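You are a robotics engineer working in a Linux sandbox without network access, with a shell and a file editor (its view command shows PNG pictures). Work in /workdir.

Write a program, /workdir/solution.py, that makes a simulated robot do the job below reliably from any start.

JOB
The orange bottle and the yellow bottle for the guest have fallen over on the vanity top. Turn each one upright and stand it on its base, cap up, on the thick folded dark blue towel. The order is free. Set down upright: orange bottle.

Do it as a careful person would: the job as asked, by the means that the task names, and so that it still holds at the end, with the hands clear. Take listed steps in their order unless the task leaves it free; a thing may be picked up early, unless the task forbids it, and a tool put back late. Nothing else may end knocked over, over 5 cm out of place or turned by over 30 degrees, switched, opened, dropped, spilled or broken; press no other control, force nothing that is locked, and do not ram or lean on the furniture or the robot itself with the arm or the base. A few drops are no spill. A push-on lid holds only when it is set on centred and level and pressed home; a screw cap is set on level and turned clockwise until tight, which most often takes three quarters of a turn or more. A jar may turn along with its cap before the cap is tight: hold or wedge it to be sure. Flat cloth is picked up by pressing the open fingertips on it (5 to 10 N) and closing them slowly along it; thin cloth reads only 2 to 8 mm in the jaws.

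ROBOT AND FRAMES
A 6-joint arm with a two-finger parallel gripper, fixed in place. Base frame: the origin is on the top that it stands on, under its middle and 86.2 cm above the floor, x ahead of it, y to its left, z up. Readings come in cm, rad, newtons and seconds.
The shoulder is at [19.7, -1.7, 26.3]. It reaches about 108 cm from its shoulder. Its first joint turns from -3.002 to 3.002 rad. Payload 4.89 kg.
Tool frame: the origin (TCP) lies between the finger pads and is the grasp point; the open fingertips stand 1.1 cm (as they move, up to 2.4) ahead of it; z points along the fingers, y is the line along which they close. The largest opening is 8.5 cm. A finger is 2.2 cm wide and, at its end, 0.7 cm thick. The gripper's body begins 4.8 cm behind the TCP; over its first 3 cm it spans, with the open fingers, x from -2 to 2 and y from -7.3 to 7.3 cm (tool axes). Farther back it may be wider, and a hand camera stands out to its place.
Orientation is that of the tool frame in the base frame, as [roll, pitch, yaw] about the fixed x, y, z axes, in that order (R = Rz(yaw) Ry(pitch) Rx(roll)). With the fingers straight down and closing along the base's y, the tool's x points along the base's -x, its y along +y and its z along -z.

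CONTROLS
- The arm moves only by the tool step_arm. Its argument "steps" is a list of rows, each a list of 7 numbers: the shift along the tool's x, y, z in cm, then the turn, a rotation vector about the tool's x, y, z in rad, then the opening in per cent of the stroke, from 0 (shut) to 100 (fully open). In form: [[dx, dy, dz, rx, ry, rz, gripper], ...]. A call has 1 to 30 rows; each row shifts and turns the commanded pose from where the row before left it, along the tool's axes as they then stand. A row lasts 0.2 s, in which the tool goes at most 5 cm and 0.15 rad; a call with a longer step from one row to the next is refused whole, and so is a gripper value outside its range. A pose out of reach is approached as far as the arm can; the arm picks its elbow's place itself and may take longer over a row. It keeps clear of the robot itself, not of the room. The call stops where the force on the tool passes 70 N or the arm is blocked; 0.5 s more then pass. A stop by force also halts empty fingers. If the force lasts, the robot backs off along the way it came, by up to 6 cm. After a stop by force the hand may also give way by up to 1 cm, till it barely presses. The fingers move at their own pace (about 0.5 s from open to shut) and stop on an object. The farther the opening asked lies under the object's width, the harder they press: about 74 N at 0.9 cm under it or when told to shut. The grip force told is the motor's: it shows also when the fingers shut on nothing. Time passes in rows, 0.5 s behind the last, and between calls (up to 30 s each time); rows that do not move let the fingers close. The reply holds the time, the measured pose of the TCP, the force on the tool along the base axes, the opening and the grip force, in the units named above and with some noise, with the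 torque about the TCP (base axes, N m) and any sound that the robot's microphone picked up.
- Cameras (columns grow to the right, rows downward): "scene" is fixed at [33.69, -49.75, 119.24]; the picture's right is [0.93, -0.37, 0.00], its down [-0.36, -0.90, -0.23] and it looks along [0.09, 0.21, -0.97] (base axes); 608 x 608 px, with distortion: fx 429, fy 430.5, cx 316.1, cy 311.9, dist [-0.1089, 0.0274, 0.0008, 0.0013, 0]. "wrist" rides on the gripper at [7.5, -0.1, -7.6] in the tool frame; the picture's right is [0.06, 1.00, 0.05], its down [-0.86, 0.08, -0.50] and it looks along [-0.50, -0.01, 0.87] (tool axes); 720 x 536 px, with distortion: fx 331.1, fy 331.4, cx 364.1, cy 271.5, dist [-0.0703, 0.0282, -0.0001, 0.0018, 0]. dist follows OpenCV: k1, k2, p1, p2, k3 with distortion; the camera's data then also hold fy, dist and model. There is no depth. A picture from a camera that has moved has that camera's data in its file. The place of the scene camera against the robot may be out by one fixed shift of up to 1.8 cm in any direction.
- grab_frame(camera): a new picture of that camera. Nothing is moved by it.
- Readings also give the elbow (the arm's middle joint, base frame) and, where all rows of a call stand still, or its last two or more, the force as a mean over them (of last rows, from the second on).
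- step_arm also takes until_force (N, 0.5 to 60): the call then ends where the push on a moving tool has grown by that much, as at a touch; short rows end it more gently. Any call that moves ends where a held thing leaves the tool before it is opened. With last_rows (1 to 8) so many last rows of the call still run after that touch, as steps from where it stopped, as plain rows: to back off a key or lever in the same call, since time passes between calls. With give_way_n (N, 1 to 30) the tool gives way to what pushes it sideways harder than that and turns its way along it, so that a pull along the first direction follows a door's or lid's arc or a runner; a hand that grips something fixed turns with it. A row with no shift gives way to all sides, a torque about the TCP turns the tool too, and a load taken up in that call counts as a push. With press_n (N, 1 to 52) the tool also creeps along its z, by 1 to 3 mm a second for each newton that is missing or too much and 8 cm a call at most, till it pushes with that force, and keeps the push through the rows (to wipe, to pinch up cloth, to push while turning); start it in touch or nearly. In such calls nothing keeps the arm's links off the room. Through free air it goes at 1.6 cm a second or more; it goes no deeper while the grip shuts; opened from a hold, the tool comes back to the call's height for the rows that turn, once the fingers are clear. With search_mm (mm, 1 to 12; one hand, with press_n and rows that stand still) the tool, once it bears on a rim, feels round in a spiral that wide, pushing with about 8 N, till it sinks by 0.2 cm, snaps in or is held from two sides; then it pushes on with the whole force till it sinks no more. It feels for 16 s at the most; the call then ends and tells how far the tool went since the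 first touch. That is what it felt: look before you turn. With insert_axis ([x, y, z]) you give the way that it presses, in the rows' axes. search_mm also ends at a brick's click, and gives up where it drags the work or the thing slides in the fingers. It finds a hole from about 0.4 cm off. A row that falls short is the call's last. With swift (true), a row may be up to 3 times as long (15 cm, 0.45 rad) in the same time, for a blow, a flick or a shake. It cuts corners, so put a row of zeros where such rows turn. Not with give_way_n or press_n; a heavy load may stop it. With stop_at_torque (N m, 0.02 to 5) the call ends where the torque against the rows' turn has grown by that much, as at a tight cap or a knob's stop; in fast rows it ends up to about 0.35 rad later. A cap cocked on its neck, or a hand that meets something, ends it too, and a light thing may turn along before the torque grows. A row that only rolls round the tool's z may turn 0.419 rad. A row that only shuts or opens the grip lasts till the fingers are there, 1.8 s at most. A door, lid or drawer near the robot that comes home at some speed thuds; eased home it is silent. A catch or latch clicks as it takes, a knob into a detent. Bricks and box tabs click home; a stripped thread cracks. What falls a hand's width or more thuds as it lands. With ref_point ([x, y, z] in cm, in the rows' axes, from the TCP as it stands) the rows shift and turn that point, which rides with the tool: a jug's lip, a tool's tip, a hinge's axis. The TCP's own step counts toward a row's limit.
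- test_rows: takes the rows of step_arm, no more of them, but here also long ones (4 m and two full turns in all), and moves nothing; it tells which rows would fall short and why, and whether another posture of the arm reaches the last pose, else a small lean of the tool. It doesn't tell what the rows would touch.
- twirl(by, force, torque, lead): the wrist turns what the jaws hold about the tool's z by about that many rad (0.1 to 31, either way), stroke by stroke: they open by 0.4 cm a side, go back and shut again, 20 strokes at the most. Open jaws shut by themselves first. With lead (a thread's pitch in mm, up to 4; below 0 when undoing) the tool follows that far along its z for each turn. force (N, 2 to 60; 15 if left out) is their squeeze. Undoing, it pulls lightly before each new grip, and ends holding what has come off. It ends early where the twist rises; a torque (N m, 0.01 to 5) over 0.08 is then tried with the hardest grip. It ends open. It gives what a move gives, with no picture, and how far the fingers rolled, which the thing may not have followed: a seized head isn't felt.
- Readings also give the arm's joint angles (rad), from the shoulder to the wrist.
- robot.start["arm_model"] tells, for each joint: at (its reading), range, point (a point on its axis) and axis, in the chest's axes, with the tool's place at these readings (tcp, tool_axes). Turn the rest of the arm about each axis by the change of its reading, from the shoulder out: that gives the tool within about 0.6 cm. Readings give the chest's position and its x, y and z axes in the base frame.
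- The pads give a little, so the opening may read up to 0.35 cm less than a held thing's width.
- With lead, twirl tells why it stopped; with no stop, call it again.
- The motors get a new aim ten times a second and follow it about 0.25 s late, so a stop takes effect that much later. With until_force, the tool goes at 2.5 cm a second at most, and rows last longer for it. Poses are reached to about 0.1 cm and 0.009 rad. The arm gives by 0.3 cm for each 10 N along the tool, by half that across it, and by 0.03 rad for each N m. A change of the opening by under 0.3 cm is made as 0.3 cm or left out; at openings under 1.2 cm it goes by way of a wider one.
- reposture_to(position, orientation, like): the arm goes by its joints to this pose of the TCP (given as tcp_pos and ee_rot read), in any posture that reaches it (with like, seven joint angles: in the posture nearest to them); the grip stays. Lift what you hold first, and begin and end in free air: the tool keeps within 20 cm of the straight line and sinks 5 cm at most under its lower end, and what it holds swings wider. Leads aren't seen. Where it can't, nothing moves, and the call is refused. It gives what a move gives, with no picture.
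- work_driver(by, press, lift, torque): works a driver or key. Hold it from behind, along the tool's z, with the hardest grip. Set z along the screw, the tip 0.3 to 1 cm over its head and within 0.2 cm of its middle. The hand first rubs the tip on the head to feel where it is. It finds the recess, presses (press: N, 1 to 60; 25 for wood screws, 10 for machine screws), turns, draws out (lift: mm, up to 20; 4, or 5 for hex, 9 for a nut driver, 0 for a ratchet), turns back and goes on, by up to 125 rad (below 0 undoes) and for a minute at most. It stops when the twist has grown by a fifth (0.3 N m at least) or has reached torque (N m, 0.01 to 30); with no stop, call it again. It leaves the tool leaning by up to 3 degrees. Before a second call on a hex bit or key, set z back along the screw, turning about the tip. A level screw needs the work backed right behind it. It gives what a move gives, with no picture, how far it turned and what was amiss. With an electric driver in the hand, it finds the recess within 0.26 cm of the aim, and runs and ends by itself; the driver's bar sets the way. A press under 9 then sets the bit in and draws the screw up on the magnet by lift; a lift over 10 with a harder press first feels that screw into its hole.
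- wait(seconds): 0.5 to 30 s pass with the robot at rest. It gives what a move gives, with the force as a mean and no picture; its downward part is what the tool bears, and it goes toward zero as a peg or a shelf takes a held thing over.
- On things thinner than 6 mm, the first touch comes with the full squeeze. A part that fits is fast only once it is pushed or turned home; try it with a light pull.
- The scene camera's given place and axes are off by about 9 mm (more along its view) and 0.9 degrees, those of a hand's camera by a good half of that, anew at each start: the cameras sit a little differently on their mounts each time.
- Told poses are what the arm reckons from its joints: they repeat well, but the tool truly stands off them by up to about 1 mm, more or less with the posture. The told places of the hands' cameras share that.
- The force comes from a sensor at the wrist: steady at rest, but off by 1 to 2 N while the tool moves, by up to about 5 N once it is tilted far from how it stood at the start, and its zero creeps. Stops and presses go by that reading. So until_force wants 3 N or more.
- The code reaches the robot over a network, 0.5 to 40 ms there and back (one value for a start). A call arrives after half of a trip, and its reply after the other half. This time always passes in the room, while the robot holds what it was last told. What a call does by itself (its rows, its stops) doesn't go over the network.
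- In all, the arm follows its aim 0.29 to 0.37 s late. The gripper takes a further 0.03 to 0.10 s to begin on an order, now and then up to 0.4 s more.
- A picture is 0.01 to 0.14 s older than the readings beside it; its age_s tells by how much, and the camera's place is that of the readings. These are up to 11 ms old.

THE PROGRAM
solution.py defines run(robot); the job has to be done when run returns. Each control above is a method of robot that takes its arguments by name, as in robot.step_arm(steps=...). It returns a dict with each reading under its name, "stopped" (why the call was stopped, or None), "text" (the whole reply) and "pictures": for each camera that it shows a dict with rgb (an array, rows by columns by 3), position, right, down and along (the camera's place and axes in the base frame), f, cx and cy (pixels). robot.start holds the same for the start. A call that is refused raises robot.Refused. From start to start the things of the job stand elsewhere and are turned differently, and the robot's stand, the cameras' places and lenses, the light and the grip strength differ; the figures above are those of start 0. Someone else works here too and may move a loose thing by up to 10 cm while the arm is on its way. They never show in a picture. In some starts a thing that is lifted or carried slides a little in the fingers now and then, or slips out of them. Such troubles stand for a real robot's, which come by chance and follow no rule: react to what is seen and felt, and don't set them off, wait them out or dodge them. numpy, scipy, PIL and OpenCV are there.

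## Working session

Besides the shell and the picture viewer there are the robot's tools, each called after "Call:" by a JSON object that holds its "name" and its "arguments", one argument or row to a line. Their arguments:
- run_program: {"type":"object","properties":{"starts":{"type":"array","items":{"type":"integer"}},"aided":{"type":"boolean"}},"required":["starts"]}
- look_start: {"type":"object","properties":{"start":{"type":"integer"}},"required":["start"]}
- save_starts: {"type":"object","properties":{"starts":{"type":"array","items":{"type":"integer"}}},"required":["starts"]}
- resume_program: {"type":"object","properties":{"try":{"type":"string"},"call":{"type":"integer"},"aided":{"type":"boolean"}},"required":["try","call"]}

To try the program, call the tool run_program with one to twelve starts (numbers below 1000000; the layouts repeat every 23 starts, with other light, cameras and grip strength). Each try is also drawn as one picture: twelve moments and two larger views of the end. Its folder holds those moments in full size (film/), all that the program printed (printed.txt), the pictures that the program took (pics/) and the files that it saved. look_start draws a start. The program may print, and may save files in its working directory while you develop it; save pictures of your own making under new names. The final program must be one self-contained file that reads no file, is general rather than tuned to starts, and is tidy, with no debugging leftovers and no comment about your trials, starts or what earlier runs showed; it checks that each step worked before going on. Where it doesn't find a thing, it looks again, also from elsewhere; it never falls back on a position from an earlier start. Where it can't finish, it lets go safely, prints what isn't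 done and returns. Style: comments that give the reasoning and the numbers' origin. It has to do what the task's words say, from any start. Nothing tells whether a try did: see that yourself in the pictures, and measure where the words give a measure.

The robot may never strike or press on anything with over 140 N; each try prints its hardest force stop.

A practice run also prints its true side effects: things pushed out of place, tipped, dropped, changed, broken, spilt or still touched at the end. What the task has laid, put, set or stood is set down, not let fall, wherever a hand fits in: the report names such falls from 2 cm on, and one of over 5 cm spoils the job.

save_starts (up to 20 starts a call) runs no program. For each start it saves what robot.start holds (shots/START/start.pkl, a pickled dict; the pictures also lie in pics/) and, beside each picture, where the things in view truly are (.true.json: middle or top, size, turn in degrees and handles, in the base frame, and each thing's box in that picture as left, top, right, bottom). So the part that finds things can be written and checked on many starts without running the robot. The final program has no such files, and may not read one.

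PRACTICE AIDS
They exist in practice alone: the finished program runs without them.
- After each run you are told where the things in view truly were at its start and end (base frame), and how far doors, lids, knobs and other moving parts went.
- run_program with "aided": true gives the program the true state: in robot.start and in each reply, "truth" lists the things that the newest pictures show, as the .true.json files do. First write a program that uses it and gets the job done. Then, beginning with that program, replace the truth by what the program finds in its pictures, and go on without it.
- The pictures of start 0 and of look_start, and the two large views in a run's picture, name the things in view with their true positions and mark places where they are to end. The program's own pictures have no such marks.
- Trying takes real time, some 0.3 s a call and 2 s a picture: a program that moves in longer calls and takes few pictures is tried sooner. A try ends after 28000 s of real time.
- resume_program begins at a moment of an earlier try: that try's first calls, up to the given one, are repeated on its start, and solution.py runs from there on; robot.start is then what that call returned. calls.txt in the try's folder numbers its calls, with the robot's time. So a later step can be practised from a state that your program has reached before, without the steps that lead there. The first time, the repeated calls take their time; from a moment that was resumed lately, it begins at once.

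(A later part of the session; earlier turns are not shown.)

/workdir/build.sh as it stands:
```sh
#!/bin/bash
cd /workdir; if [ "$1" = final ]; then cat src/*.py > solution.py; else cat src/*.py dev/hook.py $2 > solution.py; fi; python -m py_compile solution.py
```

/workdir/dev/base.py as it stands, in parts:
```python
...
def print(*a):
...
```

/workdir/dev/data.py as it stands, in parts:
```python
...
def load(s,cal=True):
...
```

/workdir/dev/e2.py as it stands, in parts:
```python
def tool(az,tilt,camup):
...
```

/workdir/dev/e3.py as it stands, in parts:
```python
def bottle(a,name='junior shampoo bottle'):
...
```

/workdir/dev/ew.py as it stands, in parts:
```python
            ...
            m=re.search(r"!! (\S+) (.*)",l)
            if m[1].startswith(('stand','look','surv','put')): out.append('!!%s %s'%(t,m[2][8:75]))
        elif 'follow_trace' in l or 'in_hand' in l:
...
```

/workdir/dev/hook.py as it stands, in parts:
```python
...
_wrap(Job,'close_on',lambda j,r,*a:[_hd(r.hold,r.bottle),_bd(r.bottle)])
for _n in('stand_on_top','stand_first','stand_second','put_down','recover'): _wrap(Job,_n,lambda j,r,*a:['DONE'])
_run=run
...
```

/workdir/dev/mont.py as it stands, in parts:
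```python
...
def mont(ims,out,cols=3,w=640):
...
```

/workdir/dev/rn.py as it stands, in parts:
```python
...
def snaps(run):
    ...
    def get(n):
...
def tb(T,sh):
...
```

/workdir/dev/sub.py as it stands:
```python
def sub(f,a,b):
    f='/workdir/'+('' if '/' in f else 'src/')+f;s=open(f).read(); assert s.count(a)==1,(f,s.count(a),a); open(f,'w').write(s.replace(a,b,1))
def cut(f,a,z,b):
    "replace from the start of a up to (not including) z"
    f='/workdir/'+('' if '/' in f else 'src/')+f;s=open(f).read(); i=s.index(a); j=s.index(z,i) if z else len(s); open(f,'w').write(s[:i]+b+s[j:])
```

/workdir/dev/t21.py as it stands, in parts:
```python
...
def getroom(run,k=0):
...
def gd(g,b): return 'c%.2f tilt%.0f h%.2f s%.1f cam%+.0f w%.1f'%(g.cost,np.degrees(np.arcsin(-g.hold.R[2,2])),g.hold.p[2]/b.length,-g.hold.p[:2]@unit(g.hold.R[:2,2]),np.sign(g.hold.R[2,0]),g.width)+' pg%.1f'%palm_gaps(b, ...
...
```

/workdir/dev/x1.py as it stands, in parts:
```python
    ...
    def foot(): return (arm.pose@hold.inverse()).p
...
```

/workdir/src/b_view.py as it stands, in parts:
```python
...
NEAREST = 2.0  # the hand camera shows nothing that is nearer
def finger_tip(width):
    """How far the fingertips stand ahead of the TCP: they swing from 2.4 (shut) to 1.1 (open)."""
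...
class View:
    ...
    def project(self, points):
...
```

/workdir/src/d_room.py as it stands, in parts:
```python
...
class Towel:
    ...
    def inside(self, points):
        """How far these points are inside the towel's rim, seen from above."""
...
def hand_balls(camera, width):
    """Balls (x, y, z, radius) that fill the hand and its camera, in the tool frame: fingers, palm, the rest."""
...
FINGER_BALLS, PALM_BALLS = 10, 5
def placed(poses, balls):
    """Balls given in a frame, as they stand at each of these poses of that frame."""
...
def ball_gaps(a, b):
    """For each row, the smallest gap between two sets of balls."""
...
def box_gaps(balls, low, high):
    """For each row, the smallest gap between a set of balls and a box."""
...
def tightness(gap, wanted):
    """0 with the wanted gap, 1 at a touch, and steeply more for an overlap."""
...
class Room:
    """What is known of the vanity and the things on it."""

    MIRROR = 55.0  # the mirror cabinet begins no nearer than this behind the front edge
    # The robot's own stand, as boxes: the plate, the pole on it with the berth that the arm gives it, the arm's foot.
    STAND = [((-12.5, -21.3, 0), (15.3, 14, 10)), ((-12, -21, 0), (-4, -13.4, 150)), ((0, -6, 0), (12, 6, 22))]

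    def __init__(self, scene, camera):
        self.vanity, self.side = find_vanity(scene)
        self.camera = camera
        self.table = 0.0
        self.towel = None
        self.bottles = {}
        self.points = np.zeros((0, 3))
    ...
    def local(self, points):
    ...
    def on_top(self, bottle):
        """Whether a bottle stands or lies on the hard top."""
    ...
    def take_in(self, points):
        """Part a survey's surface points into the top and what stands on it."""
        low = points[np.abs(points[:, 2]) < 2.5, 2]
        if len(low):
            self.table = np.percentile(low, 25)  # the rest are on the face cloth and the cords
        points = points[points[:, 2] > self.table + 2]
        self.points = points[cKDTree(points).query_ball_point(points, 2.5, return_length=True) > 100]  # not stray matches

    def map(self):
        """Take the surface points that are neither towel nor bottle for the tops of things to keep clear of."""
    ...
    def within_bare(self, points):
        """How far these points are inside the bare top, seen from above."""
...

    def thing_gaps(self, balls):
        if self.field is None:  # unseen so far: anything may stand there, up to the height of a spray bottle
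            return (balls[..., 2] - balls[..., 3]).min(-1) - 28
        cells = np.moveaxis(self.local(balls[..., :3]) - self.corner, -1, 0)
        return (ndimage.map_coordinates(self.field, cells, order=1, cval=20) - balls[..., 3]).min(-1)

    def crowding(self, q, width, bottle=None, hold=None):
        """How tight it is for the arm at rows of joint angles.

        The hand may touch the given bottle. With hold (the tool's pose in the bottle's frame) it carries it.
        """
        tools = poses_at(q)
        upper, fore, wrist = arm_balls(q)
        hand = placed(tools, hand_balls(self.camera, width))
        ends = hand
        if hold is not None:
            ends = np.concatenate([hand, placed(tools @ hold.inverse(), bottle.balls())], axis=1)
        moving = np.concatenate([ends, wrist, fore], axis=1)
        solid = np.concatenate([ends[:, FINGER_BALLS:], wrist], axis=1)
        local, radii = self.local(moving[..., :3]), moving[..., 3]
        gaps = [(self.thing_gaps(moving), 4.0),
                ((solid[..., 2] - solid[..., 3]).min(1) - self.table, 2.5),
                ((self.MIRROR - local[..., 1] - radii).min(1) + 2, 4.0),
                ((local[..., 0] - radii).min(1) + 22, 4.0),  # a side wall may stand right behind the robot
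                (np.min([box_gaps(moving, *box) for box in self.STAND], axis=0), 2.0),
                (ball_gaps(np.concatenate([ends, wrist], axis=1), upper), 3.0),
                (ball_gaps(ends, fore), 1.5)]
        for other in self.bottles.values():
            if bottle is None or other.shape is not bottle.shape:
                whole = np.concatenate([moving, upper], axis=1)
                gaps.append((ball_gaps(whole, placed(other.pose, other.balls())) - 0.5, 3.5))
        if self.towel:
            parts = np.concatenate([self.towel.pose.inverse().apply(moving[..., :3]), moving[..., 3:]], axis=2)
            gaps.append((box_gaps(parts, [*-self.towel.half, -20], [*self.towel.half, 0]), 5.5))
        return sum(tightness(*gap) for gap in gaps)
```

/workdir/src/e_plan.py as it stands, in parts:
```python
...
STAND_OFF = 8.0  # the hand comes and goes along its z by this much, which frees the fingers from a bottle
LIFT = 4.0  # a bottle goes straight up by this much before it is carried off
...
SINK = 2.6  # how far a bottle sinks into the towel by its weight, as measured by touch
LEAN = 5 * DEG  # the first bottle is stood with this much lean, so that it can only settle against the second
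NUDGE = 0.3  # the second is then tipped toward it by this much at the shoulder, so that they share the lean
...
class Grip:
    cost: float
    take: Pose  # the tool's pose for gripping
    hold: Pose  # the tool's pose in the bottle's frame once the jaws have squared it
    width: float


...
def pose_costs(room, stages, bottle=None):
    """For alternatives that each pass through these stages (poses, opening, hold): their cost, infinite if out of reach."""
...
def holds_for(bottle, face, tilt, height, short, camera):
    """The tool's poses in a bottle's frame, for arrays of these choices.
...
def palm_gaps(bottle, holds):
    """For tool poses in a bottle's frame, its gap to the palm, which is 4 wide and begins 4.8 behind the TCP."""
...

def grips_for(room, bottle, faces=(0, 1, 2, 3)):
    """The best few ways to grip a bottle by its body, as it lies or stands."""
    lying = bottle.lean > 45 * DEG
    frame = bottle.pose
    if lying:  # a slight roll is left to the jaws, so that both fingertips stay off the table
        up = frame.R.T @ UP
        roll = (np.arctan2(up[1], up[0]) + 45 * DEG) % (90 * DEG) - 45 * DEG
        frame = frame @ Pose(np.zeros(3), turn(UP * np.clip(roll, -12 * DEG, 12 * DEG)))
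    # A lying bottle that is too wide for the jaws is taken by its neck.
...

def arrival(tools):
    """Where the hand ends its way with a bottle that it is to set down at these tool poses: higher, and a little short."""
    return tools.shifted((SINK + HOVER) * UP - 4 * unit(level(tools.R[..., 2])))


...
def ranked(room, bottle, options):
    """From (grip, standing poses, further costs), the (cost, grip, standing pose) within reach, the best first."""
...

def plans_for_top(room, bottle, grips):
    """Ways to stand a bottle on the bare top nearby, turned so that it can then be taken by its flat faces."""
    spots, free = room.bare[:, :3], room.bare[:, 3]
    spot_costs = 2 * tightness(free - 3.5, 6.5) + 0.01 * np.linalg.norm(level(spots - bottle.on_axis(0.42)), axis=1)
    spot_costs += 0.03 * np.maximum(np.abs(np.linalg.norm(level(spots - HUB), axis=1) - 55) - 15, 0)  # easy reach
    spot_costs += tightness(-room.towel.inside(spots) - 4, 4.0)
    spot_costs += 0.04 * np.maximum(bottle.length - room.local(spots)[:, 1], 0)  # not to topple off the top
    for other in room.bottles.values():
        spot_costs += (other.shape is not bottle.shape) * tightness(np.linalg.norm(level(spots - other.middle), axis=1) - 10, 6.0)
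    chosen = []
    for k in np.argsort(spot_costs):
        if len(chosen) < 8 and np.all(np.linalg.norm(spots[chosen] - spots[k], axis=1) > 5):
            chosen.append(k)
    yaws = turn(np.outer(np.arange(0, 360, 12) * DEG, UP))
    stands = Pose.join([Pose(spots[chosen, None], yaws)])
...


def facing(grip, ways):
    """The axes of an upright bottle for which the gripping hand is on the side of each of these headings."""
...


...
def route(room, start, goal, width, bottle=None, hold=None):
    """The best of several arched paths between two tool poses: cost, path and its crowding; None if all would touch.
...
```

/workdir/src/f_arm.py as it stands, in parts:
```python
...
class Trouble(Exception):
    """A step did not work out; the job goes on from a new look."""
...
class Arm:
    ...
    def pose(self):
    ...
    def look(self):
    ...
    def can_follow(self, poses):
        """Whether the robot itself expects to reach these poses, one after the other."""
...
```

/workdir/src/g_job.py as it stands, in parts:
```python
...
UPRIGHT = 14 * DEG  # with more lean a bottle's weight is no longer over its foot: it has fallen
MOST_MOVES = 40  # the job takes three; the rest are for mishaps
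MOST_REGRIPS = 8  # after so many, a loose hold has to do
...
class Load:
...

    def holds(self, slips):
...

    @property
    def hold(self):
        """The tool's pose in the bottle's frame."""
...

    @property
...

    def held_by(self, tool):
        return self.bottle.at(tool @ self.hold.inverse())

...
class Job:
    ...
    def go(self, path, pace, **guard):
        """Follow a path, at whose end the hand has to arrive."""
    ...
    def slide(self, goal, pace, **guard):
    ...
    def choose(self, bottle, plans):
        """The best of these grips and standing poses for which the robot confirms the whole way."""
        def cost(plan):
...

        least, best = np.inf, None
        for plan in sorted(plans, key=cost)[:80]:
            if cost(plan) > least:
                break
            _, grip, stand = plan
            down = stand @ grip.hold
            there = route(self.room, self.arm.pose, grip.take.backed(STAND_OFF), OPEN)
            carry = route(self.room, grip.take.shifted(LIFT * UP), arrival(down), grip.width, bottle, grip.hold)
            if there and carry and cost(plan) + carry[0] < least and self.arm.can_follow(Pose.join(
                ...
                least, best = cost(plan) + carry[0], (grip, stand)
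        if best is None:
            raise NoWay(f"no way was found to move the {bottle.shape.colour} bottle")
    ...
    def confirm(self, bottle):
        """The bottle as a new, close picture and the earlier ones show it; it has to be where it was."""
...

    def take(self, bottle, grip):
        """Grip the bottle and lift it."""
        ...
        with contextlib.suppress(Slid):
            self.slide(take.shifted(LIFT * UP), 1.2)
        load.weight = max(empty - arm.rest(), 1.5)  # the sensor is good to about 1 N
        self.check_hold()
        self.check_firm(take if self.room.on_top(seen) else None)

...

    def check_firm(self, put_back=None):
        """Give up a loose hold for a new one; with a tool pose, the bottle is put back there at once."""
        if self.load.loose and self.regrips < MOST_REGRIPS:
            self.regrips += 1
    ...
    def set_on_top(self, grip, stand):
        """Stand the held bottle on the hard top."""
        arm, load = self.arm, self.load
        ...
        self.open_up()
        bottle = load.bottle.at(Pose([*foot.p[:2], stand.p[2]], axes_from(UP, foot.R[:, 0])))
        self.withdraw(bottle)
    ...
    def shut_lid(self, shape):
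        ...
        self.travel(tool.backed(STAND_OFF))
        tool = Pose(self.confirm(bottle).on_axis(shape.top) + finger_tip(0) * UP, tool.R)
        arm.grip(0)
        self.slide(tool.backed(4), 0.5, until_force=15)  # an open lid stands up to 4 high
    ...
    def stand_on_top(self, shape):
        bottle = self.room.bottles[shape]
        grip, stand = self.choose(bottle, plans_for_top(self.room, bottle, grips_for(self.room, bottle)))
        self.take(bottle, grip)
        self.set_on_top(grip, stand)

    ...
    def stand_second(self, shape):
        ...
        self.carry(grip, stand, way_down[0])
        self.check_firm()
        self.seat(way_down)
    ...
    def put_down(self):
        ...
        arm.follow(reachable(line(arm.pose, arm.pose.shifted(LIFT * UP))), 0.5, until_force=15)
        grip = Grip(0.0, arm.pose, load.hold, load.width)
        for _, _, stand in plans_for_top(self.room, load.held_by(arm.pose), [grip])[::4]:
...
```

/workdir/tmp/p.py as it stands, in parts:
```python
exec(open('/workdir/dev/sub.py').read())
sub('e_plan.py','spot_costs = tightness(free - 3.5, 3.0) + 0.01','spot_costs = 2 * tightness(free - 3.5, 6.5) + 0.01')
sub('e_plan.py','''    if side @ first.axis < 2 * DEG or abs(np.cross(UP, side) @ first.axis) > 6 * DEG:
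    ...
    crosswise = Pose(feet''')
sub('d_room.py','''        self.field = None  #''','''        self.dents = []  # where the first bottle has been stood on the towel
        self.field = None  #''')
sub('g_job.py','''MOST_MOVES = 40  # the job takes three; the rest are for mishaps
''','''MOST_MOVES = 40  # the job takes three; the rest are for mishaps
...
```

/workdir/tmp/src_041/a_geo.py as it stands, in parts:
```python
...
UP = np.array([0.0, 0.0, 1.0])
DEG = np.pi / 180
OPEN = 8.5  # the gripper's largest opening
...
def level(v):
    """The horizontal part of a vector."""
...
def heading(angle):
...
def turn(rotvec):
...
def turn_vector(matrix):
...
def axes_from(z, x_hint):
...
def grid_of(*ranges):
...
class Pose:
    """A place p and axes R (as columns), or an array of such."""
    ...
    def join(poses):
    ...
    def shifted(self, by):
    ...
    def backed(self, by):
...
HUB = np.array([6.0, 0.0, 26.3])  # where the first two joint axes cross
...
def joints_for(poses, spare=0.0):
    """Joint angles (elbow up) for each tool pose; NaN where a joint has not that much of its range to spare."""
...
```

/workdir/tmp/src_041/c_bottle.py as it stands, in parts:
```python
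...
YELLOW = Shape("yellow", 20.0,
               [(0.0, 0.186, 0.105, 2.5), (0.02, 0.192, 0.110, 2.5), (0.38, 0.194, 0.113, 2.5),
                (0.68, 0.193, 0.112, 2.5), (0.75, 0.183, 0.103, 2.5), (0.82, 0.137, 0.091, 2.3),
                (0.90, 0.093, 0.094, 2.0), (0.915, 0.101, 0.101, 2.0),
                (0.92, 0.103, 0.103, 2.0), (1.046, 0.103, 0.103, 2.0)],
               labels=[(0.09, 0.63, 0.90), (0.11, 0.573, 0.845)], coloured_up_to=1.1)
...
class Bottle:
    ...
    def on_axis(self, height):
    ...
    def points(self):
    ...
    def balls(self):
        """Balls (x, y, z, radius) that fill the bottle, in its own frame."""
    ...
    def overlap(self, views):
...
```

View /workdir/tmp/a.png

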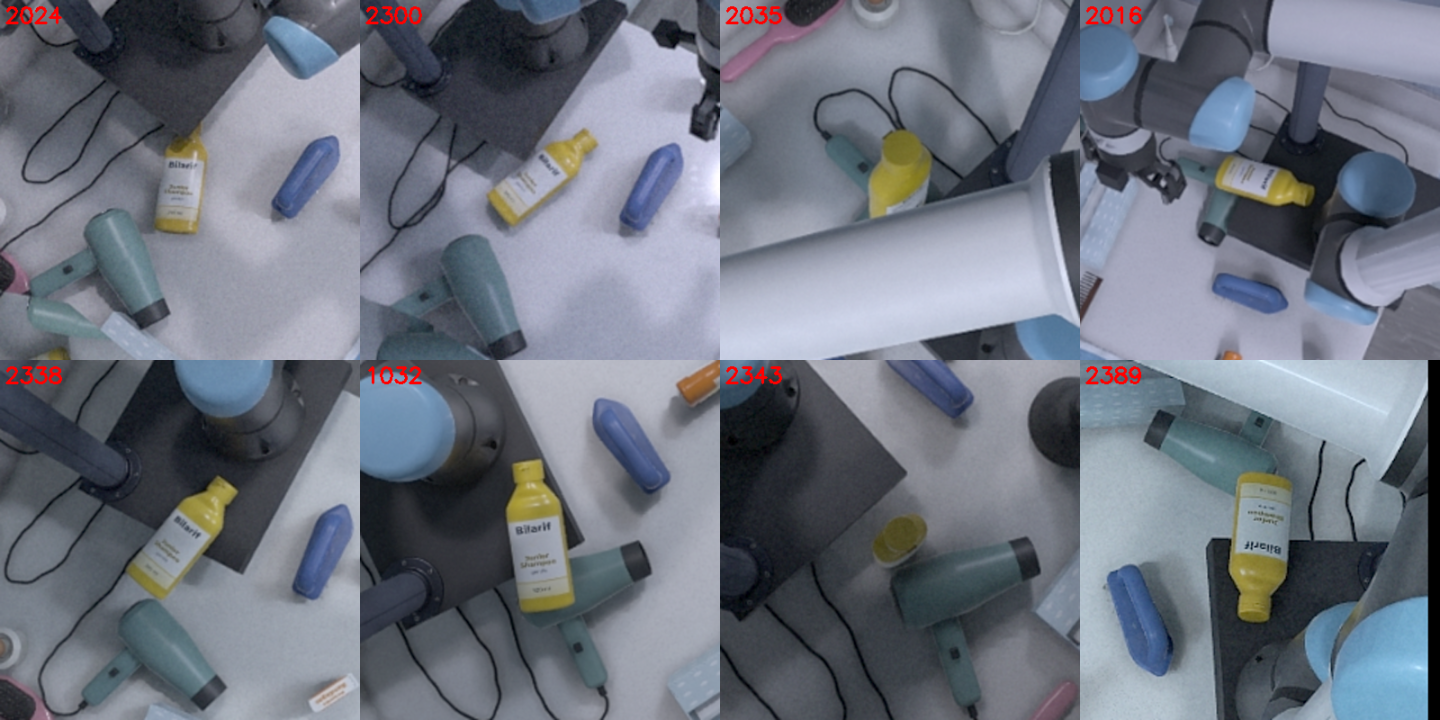

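```bash
cd /workdir && cat > dev/t62.py <<'E'
exec(open('dev/t21.py').read().split("if __name__")[0])
for run in sys.argv[1:]:
    r=getroom(run,0);Y=r.bottles.get(YELLOW)
    if Y is None: print(run,'no yellow');continue
    print(run,Y.middle,round(Y.lean/DEG),round(Y.length,1),'axis',Y.axis,'local',r.local(Y.middle),'side',r.side,'ang',turn_vector(r.vanity.R)[2]/DEG)
    G=grips_for(r,Y)
    for g in G[:4]: print('  ',gd(g,Y),joints_for(g.take)[0])
    P=plans_for_top(r,Y,G)
    for c,g,st in P[:3]:
        R=route(r,g.take.shifted(LIFT*UP),arrival(st@g.hold),g.width,Y,g.hold);print('   plan %.2f'%c,gd(g,Y),R and '%.2f'%R[0])
E
python dev/t62.py 047_start46; grep -E "test" runs/047_start46/log.txt | cut -c1-200 | sort | uniq -c | sort -rn | head -5
```

```text
047_start46 [ 17.54 -23.27   2.47] 91 19.9 axis [ 0.19  0.98 -0.01] local [11.54 36.52  2.47] side -1 ang 180.0
```

```bash
cd /workdir && cat > /tmp/q.py <<'E'
exec(open('dev/rn.py').read())
get,n=snaps('047_start46');ims=[]
for k in (13,14):
    v=get(k);im=np.clip((v.rgb[:,:,::-1]/255)**.5*255,0,255).astype(np.uint8).copy()
    for z,c in((10,(0,0,255)),(7,(0,255,0)),(0,(255,0,0))):
        for p in [(15.3,-21.3),(15.3,14),(-12.5,-21.3),(15.3,-5)]:
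            u=v.project(np.array([*p,z]))[0];cv2.circle(im,u.astype(int),3,c,-1)
    ims.append(im[:380])
mont(ims,'tmp/a.png',2,700)
E
python /tmp/q.py
```

```text
(no output)
```

View /workdir/tmp/a.png

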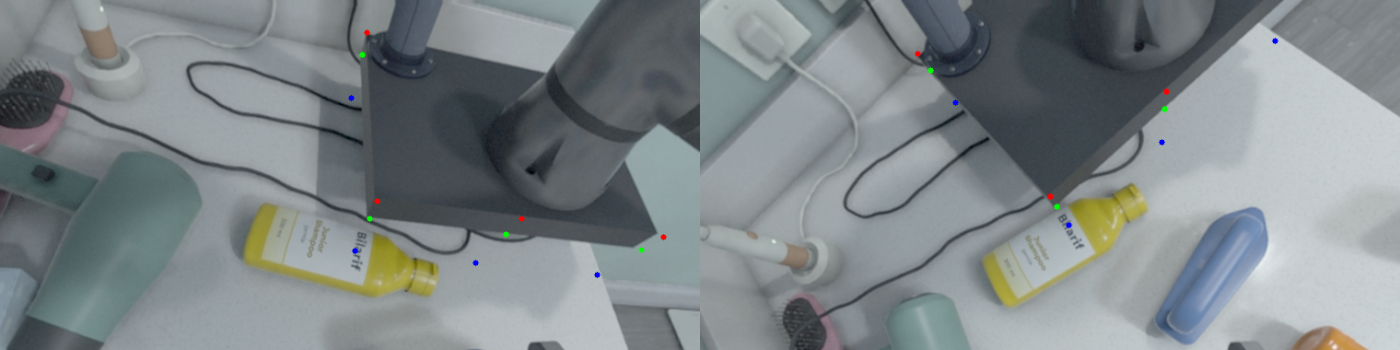

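```bash
cd /workdir && cp -r src tmp/src_047 && python - <<'E'
exec(open('/workdir/dev/sub.py').read())
sub('d_room.py','''    # The robot's own stand, as boxes: the plate, the pole on it with the berth that the arm gives it, the arm's foot.
    STAND = [((-12.5, -21.3, 0), (15.3, 14, 10)), ((-12, -21, 0), (-4, -13.4, 150)), ((0, -6, 0), (12, 6, 22))]''',
'''    # The robot's own stand, as boxes measured in pictures: the plate, which reaches out over the top,
    # the pole on it with the berth that the arm gives it, and the arm's foot.
    STAND = [((-12.5, -21.3, 7), (15.3, 14, 10)), ((-12, -21, 7), (-4, -13.4, 150)), ((0, -6, 7), (12, 6, 22))]''')
sub('d_room.py','''        points = points[points[:, 2] > self.table + 2]
''','''        points = points[(points[:, 2] > self.table + 2) & (self.stand_gaps(np.insert(points, 3, 0, 1)[:, None]) > 1.5)]
''')
sub('d_room.py','''    def thing_gaps(self, balls):''','''    def stand_gaps(self, balls):
        return np.min([box_gaps(balls, *box) for box in self.STAND], axis=0)

    def thing_gaps(self, balls):''')
sub('d_room.py','(np.min([box_gaps(moving, *box) for box in self.STAND], axis=0), 2.0)','(self.stand_gaps(moving), 2.0)')
sub('e_plan.py','''    take: Pose  # the tool's pose for gripping
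''','''    take: Pose  # the tool's pose for gripping
    lift: np.ndarray  # the shift that then frees the bottle
''')
cut('e_plan.py','def grips_for(','def arrival(','''def way_out(room, bottle):
    """The shift that lifts a bottle clear: straight up, but out from under the robot's plate if need be."""
    distance, way = grid_of(np.arange(0, 15, 2), np.arange(0, 360, 20) * DEG).reshape(-1, 2).T
    shifts = distance[:, None] * heading(way)
    low, high = (placed(bottle.pose.shifted(shifts + rise * UP), bottle.balls()) for rise in (1, LIFT + 2))
    if room.stand_gaps(high[0]) > 0.7:
        return LIFT * UP
    costs = 0.03 * distance + tightness(room.stand_gaps(high), 2.0) + tightness(room.thing_gaps(low), 3.0)
    return shifts[costs.argmin()] + LIFT * UP


def grips_for(room, bottle, faces=(0, 1, 2, 3), tilts=range(0, 56, 5)):
    """The best few ways to grip a bottle by its body, as it lies or stands."""
    lying = bottle.lean > 45 * DEG
    frame = bottle.pose
    if lying:  # a slight roll is left to the jaws, so that both fingertips stay off the table
        up = frame.R.T @ UP
        roll = (np.arctan2(up[1], up[0]) + 45 * DEG) % (90 * DEG) - 45 * DEG
        frame = frame @ Pose(np.zeros(3), turn(UP * np.clip(roll, -12 * DEG, 12 * DEG)))
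    # A lying bottle that is too wide for the jaws is taken by its neck.
    heights = (0.34, 0.42, 0.48, 0.54, 0.6, 0.68, 0.92) if lying else (0.56, 0.62, 0.67, 0.72)
    face, tilt, height, short, camera = grid_of(faces, np.multiply(tilts, DEG), heights,
                                                np.arange(-0.8, 1.7, 0.4), (1, -1)).reshape(-1, 5).T
    holds = holds_for(bottle, face, tilt, height, short, camera)
    broad = face.round() % 2 == 1
    widths = np.where(broad, *bottle.widths(height * bottle.length))
    palm = palm_gaps(bottle, holds)
    rest = ball_gaps(placed(holds, hand_balls(room.camera, OPEN)[FINGER_BALLS + PALM_BALLS:]), bottle.balls())
    lens = ball_gaps(placed(holds, np.array([[*room.camera.p, 0]])), bottle.balls())
    costs = tightness(rest, 1.0) + tightness(lens, NEAREST + 1.5) + 2 * np.maximum(widths - 7.0, 0)
    costs += 20 * (face - face.round()) ** 2
    if lying:  # near its centre of mass
        costs += 12 * (height - 0.42) ** 2 + 3 * broad * np.abs(height - 0.42) + 0.3 * (height < 0.4)
        costs += 0.2 * short ** 2 + tightness(palm, 1.3)
    else:  # by its flat faces, high enough to hang plumb, deep in the hand, and so that the camera sees past the cap
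        costs += 30 * (height - 0.67) ** 2 + broad + 0.12 * (short + 0.8) ** 2 + 0.5 * (camera < 0) + 2 * tilt ** 2
    usable = np.nonzero((palm > 0.4) & (rest > 0.2) & (widths < OPEN - 0.35))[0]

    # Where the wrist cannot meet the bottle squarely, the hand comes askew and the jaws turn the bottle.
    k, skew = (a.ravel() for a in np.meshgrid(usable, np.array([0, 6, -6, 12, -12, 24, -24, 36, -36]) * DEG))
    square = frame @ holds[k]
    takes = Pose(square.p, turn(np.outer(skew, UP)) @ square.R)
    costs = costs[k] + (1 + broad[k]) * (np.abs(skew) / (14 * DEG if lying else 22 * DEG)) ** 1.5
    tips = (takes.p + finger_tip(widths[k])[:, None] * takes.R[:, :, 2])[:, 2]
    tips -= 1.1 * np.abs(takes.R[:, 2, 0]) + (widths[k] / 2 + 0.7) * np.abs(takes.R[:, 2, 1])
    costs += tightness(tips - room.table, 0.7)
    sound = (costs < 6) & (takes.R[:, 2, 2] < (-0.5 if lying else 0.1))
    k, takes, costs = k[sound], takes[sound], costs[sound]
    if not len(k):
        return []
    lift = way_out(room, bottle)
    costs += pose_costs(room, [(poses, OPEN, None) for poses in
                               (takes, takes.backed(STAND_OFF), takes.shifted(lift))], bottle)
    grips = {}
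    for i in np.argsort(costs)[:np.isfinite(costs).sum()]:
        kind = face[k[i]], round(tilt[k[i]] / DEG) // 10, camera[k[i]]
        if kind not in grips and len(grips) < 10:
            grips[kind] = Grip(costs[i], takes[i], lift, holds[k[i]], widths[k[i]])
    return list(grips.values())


''')
cut('e_plan.py','def plans_for_top(','def facing(','''def bare_spots(room, bottle):
    """The best few places on the bare top near a bottle, and their costs."""
    spots, free = room.bare[:, :3], room.bare[:, 3]

    def distances(place):
        return np.linalg.norm(level(spots - place), axis=1)

    costs = 2 * tightness(free - 3.5, 6.5) + 0.01 * distances(bottle.on_axis(0.42))
    costs += 0.03 * np.maximum(np.abs(distances(HUB) - 55) - 15, 0)  # within easy reach
    costs += tightness(-room.towel.inside(spots) - 4, 4.0)
    costs += 0.04 * np.maximum(bottle.length - room.local(spots)[:, 1], 0)  # not to topple off the top
    for other in room.bottles.values():
        costs += (other.shape is not bottle.shape) * tightness(distances(other.middle) - 10, 6.0)
    chosen = []
    for k in np.argsort(costs):
        if len(chosen) < 8 and np.all(np.linalg.norm(spots[chosen] - spots[k], axis=1) > 5):
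            chosen.append(k)
    return spots[chosen], costs[chosen]


def plans_for_top(room, bottle, grips):
    """Ways to stand a bottle on the bare top nearby, turned so that it can then be taken by its flat faces."""
    spots, costs = bare_spots(room, bottle)
    yaws = turn(np.outer(np.arange(0, 360, 12) * DEG, UP))
    stands = Pose.join([Pose(spots[:, None], yaws)])
    next_holds = holds_for(bottle, *grid_of((0, 2), [5 * DEG], [0.67], [-0.8], [1]).reshape(-1, 5).T)
    next_costs = [pose_costs(room, [(takes, OPEN, None), (takes.backed(STAND_OFF), OPEN, None)], bottle)
                  for takes in (stands @ hold for hold in next_holds)]
    costs = np.repeat(costs, len(yaws)) + np.min(next_costs, axis=0)
    return ranked(room, bottle, [(grip, stands, costs) for grip in grips])


def plans_for_laying(room, bottle, grips):
    """Ways to lay a bottle on the bare top, for where no grip with which it could be stood up is within reach."""
    spots, spot_costs = bare_spots(room, bottle)
    yaws = turn(np.outer(np.arange(0, 360, 20) * DEG, UP))
    options = []
    for grip in grips:
        face = round(np.arctan2(*-grip.hold.R[1::-1, 2]) / (90 * DEG))  # this one stays on top
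        level_axes = axes_from(heading(face * 90 * DEG), UP).T
        middles = spots + bottle.widths(0.6 * bottle.length)[face % 2] / 2 * UP
        rests = Pose.join([Pose(middles[:, None], yaws @ level_axes)]).backed(bottle.length / 2)
        costs = DETOUR + np.repeat(spot_costs, len(yaws))
        for ends in (rests.p, rests.backed(-bottle.length).p):
            costs += 0.3 * np.maximum(4 - room.within_bare(ends), 0)
        options.append((grip, rests, costs))
    return ranked(room, bottle, options)


''')
sub('e_plan.py','''LEAN = 5 * DEG''','''DETOUR = 2.0  # the cost of one more move; a gap that shrinks to a touch costs 1
LEAN = 5 * DEG''')
sub('g_job.py','route(self.room, grip.take.shifted(LIFT * UP), arrival(down)','route(self.room, grip.take.shifted(grip.lift), arrival(down)')
sub('g_job.py','''            self.slide(take.shifted(LIFT * UP), 1.2)
''','''            if level(grip.lift).any():
                self.go(take.shifted([0 * UP, UP, UP + level(grip.lift)]), 0.4)
            self.slide(take.shifted(grip.lift), 1.2)
''')
sub('g_job.py','Grip(0.0, arm.pose, load.hold, load.width)','Grip(0.0, arm.pose, 0 * UP, load.hold, load.width)')
E
cat > dev/t62.py <<'E'
exec(open('dev/t21.py').read().split("if __name__")[0])
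import json
def case(n):
    r=getroom('047_start46',0)
    if n!='46':
        T={t['name']:t for t in json.load(open('shots/%s/pics/000_scene.true.json'%n))['things']}
        Y=tb(T,YELLOW)
        if Y is None: print(n,'no lid');return None,None
        r.bottles[YELLOW]=Y
    r.points=r.points[r.stand_gaps(np.insert(r.points,3,0,1)[:,None])>1.5];r.map()
    return r,r.bottles[YELLOW]
for n in sys.argv[1:]:
    if 'start' in n: r=getroom(n,0);Y=r.bottles.get(YELLOW)
    else: r,Y=case(n)
    if Y is None: continue
    t0=time.time()
    print(n,Y.middle,round(Y.lean/DEG),round(Y.length,1),'axis',Y.axis,'out',way_out(r,Y))
    for kind in (0,1):
        if kind and Y.lean<.8: continue
        G=grips_for(r,Y,np.add.outer(range(4),np.arange(-2,3)/9).ravel(),range(-50,51,10)) if kind else grips_for(r,Y)
        P=(plans_for_laying if kind else plans_for_top)(r,Y,G)
        for c,g,st in P[:1]:
            R=route(r,g.take.shifted(g.lift),arrival(st@g.hold),g.width,Y,g.hold);print('   ',['top','lay'][kind],'%.2f'%c,gd(g,Y),'roll %.0f'%(np.arcsin(g.take.R[2,1])/DEG),joints_for(g.take)[0],R and '%.2f'%R[0],'%.0fs'%(time.time()-t0))
E
sed -i 's/g.take.shifted(LIFT\*UP)/g.take.shifted(g.lift)/' dev/t21.py; python dev/t62.py 46 2024 2300 2323 2392 2035 2016 2338 2361 1032 2343 2389
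```

```text
46 [ 17.54 -23.27   2.47] 91 19.9 axis [ 0.19  0.98 -0.01] out [ 3.06 -2.57  4.  ]
    top 69.41 c2.96 tilt0 h0.34 s0.0 cam+1 w7.7 pg2.6 roll 0 [-1.66  0.38  2.78  3.18  1.57  0.1 ] 1.26 0s
    lay 3.75 c1.51 tilt-20 h0.42 s0.0 cam+1 w7.7 pg1.7 roll 0 [-1.69  0.31  2.6   2.58  1.55  0.07] 0.42 1s
2024 no lid
2300 no lid
2323 no lid
2392 no lid
2035 no lid
2016 [  4.9 -19.   12.7] 73 17.4 axis [0.01 0.96 0.3 ] out [0. 0. 4.]
    top 86.71 c0.93 tilt10 h0.42 s0.8 cam+1 w6.8 pg3.3 roll 0 [-2.22 -0.49  2.78  2.18  1.65 -0.64] None 0s
    lay 3.30 c0.93 tilt10 h0.42 s0.8 cam+1 w6.8 pg3.3 roll 0 [-2.22 -0.49  2.78  2.18  1.65 -0.64] 1.12 3s
2338 no lid
2361 no lid
1032 no lid
2343 no lid
2389 no lid
```

```bash
cd /workdir && python - <<'E'
exec(open('/workdir/dev/sub.py').read())
cut('g_job.py','''    @property
    def loose(self):''','''    def held_by(''','''    def loose(self, exact):
        """Whether it has slid out to the fingertips, or, for exact work, to its neck, where it may swivel."""
        along, across, turned, _ = self.slip
        return across < -1.2 or (exact and (along > 2.75 or abs(turned) > 6 * DEG))

''')
sub('g_job.py','def take(self, bottle, grip):','def take(self, bottle, grip, exact=False):')
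sub('g_job.py','self.check_firm(take if self.room.on_top(seen) else None)','self.check_firm(exact, take if self.room.on_top(seen) and not level(grip.lift).any() else None)')
sub('g_job.py','def check_firm(self, put_back=None):','def check_firm(self, exact, put_back=None):')
sub('g_job.py','self.load.loose and','self.load.loose(exact) and')
sub('g_job.py','''        self.take(bottle, grip)
        bottle = self.load.bottle''','''        self.take(bottle, grip, exact=True)
        bottle = self.load.bottle''')
sub('g_job.py','self.check_firm()','self.check_firm(exact=True)')
sub('g_job.py','"""Stand the held bottle on the hard top."""','"""Set the held bottle down on the hard top."""')
sub('g_job.py','axes_from(UP, foot.R[:, 0])','axes_from(stand.R[:, 2], foot.R[:, 0])')
sub('g_job.py','''        bottle = self.room.bottles[shape]
        grip, stand = self.choose(bottle, plans_for_top(self.room, bottle, grips_for(self.room, bottle)))
''','''        room, bottle = self.room, self.room.bottles[shape]
        plans = plans_for_top(room, bottle, grips_for(room, bottle))
        if bottle.lean > 45 * DEG:
            plans += plans_for_laying(room, bottle)
        grip, stand = self.choose(bottle, plans)
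''')
sub('e_plan.py','def plans_for_laying(room, bottle, grips):','def plans_for_laying(room, bottle):')
sub('e_plan.py','''    for grip in grips:
        face = round(''','''    faces = np.add.outer(range(4), np.arange(-20, 21, 10) / 90).ravel()  # the hand may also come a little from the side
    for grip in grips_for(room, bottle, faces, range(-50, 51, 10)):
        face = round(''')
sub('g_job.py','''        least, best = np.inf, None
        for plan in sorted(plans, key=cost)[:80]:
            if cost(plan) > least:
                break
            _, grip, stand = plan
''','''        least, best, tried = MOST_COST, None, []
        for plan in sorted(plans, key=cost):
            _, grip, stand = plan
            if cost(plan) > least or len(tried) > 120:
                break
            if sum(grip is earlier for earlier in tried) > 8:  # so that other grips get their turn
                continue
            tried.append(grip)
''')
sub('g_job.py','''MOST_MOVES = 40''','''MOST_COST = 14.0  # a plan that costs more would take the arm over a centimetre into something
MOST_MOVES = 40''')
sub('dev/hook.py',"'put_down','recover')","'put_down','recover','shut_lid')")
sub('dev/ew.py',"('stand','look','surv','put')","('stand','look','surv','put','shut')")
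sub('dev/t62.py','''        G=grips_for(r,Y,np.add.outer(range(4),np.arange(-2,3)/9).ravel(),range(-50,51,10)) if kind else grips_for(r,Y)
        P=(plans_for_laying if kind else plans_for_top)(r,Y,G)''','''        P=plans_for_laying(r,Y) if kind else plans_for_top(r,Y,grips_for(r,Y))''')
E
grep -B2 "!! confirm" runs/047_start43/log.txt | grep snap; grep -B4 "look_round" runs/047_start43/log.txt | grep -E "^ 7.*snap"
```

```text
 481.1     snap 62 wrist
 517.7     snap 67 wrist
 812.0     snap 112 wrist
 996.2     snap 135 wrist
1022.2     snap 140 wrist
 711.0     snap 90 wrist
 714.7     snap 91 wrist
```

```bash
cd /workdir && python - <<'E'
exec(open('/workdir/dev/sub.py').read())
cut('g_job.py','''        least, best, tried =''','''        if best is None:''','''        least, best, ways_there = MOST_COST, None, {}
        for plan in sorted(plans, key=cost):
            if cost(plan) > least:
                break
            _, grip, stand = plan
            if grip.take not in ways_there:
                ways_there[grip.take] = route(self.room, self.arm.pose, grip.take.backed(STAND_OFF), OPEN)
            there, down = ways_there[grip.take], stand @ grip.hold
            lifted = grip.take.shifted(grip.lift)
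            carry = there and route(self.room, lifted, arrival(down), grip.width, bottle, grip.hold)
            if carry and cost(plan) + carry[0] < least and self.arm.can_follow(Pose.join(
                    [there[1][10::10], grip.take, carry[1][::5], down.shifted(-UP), down.backed(STAND_OFF)])):
                least, best = cost(plan) + carry[0], (grip, stand)
''')
E
python dev/t27.py 047_start43:y:90,112,135,140
```

```text
(no output)
```

View /workdir/tmp/a.png

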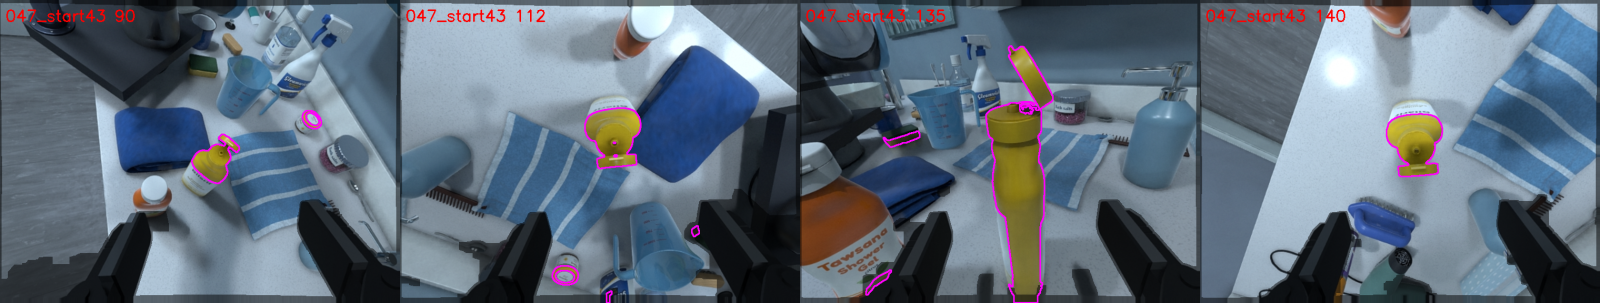

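```bash
cd /workdir && python - <<'E'
exec(open('/workdir/dev/sub.py').read())
sub('g_job.py','''        tool = Pose(self.confirm(bottle).on_axis(shape.top) + finger_tip(0) * UP, tool.R)
''','''        if bottle.overlap([arm.look()]) <= 0:
            raise Trouble(f"the {shape.colour} bottle is not where it was")
''')
E
./build.sh dev
```

```text
(no output)
```

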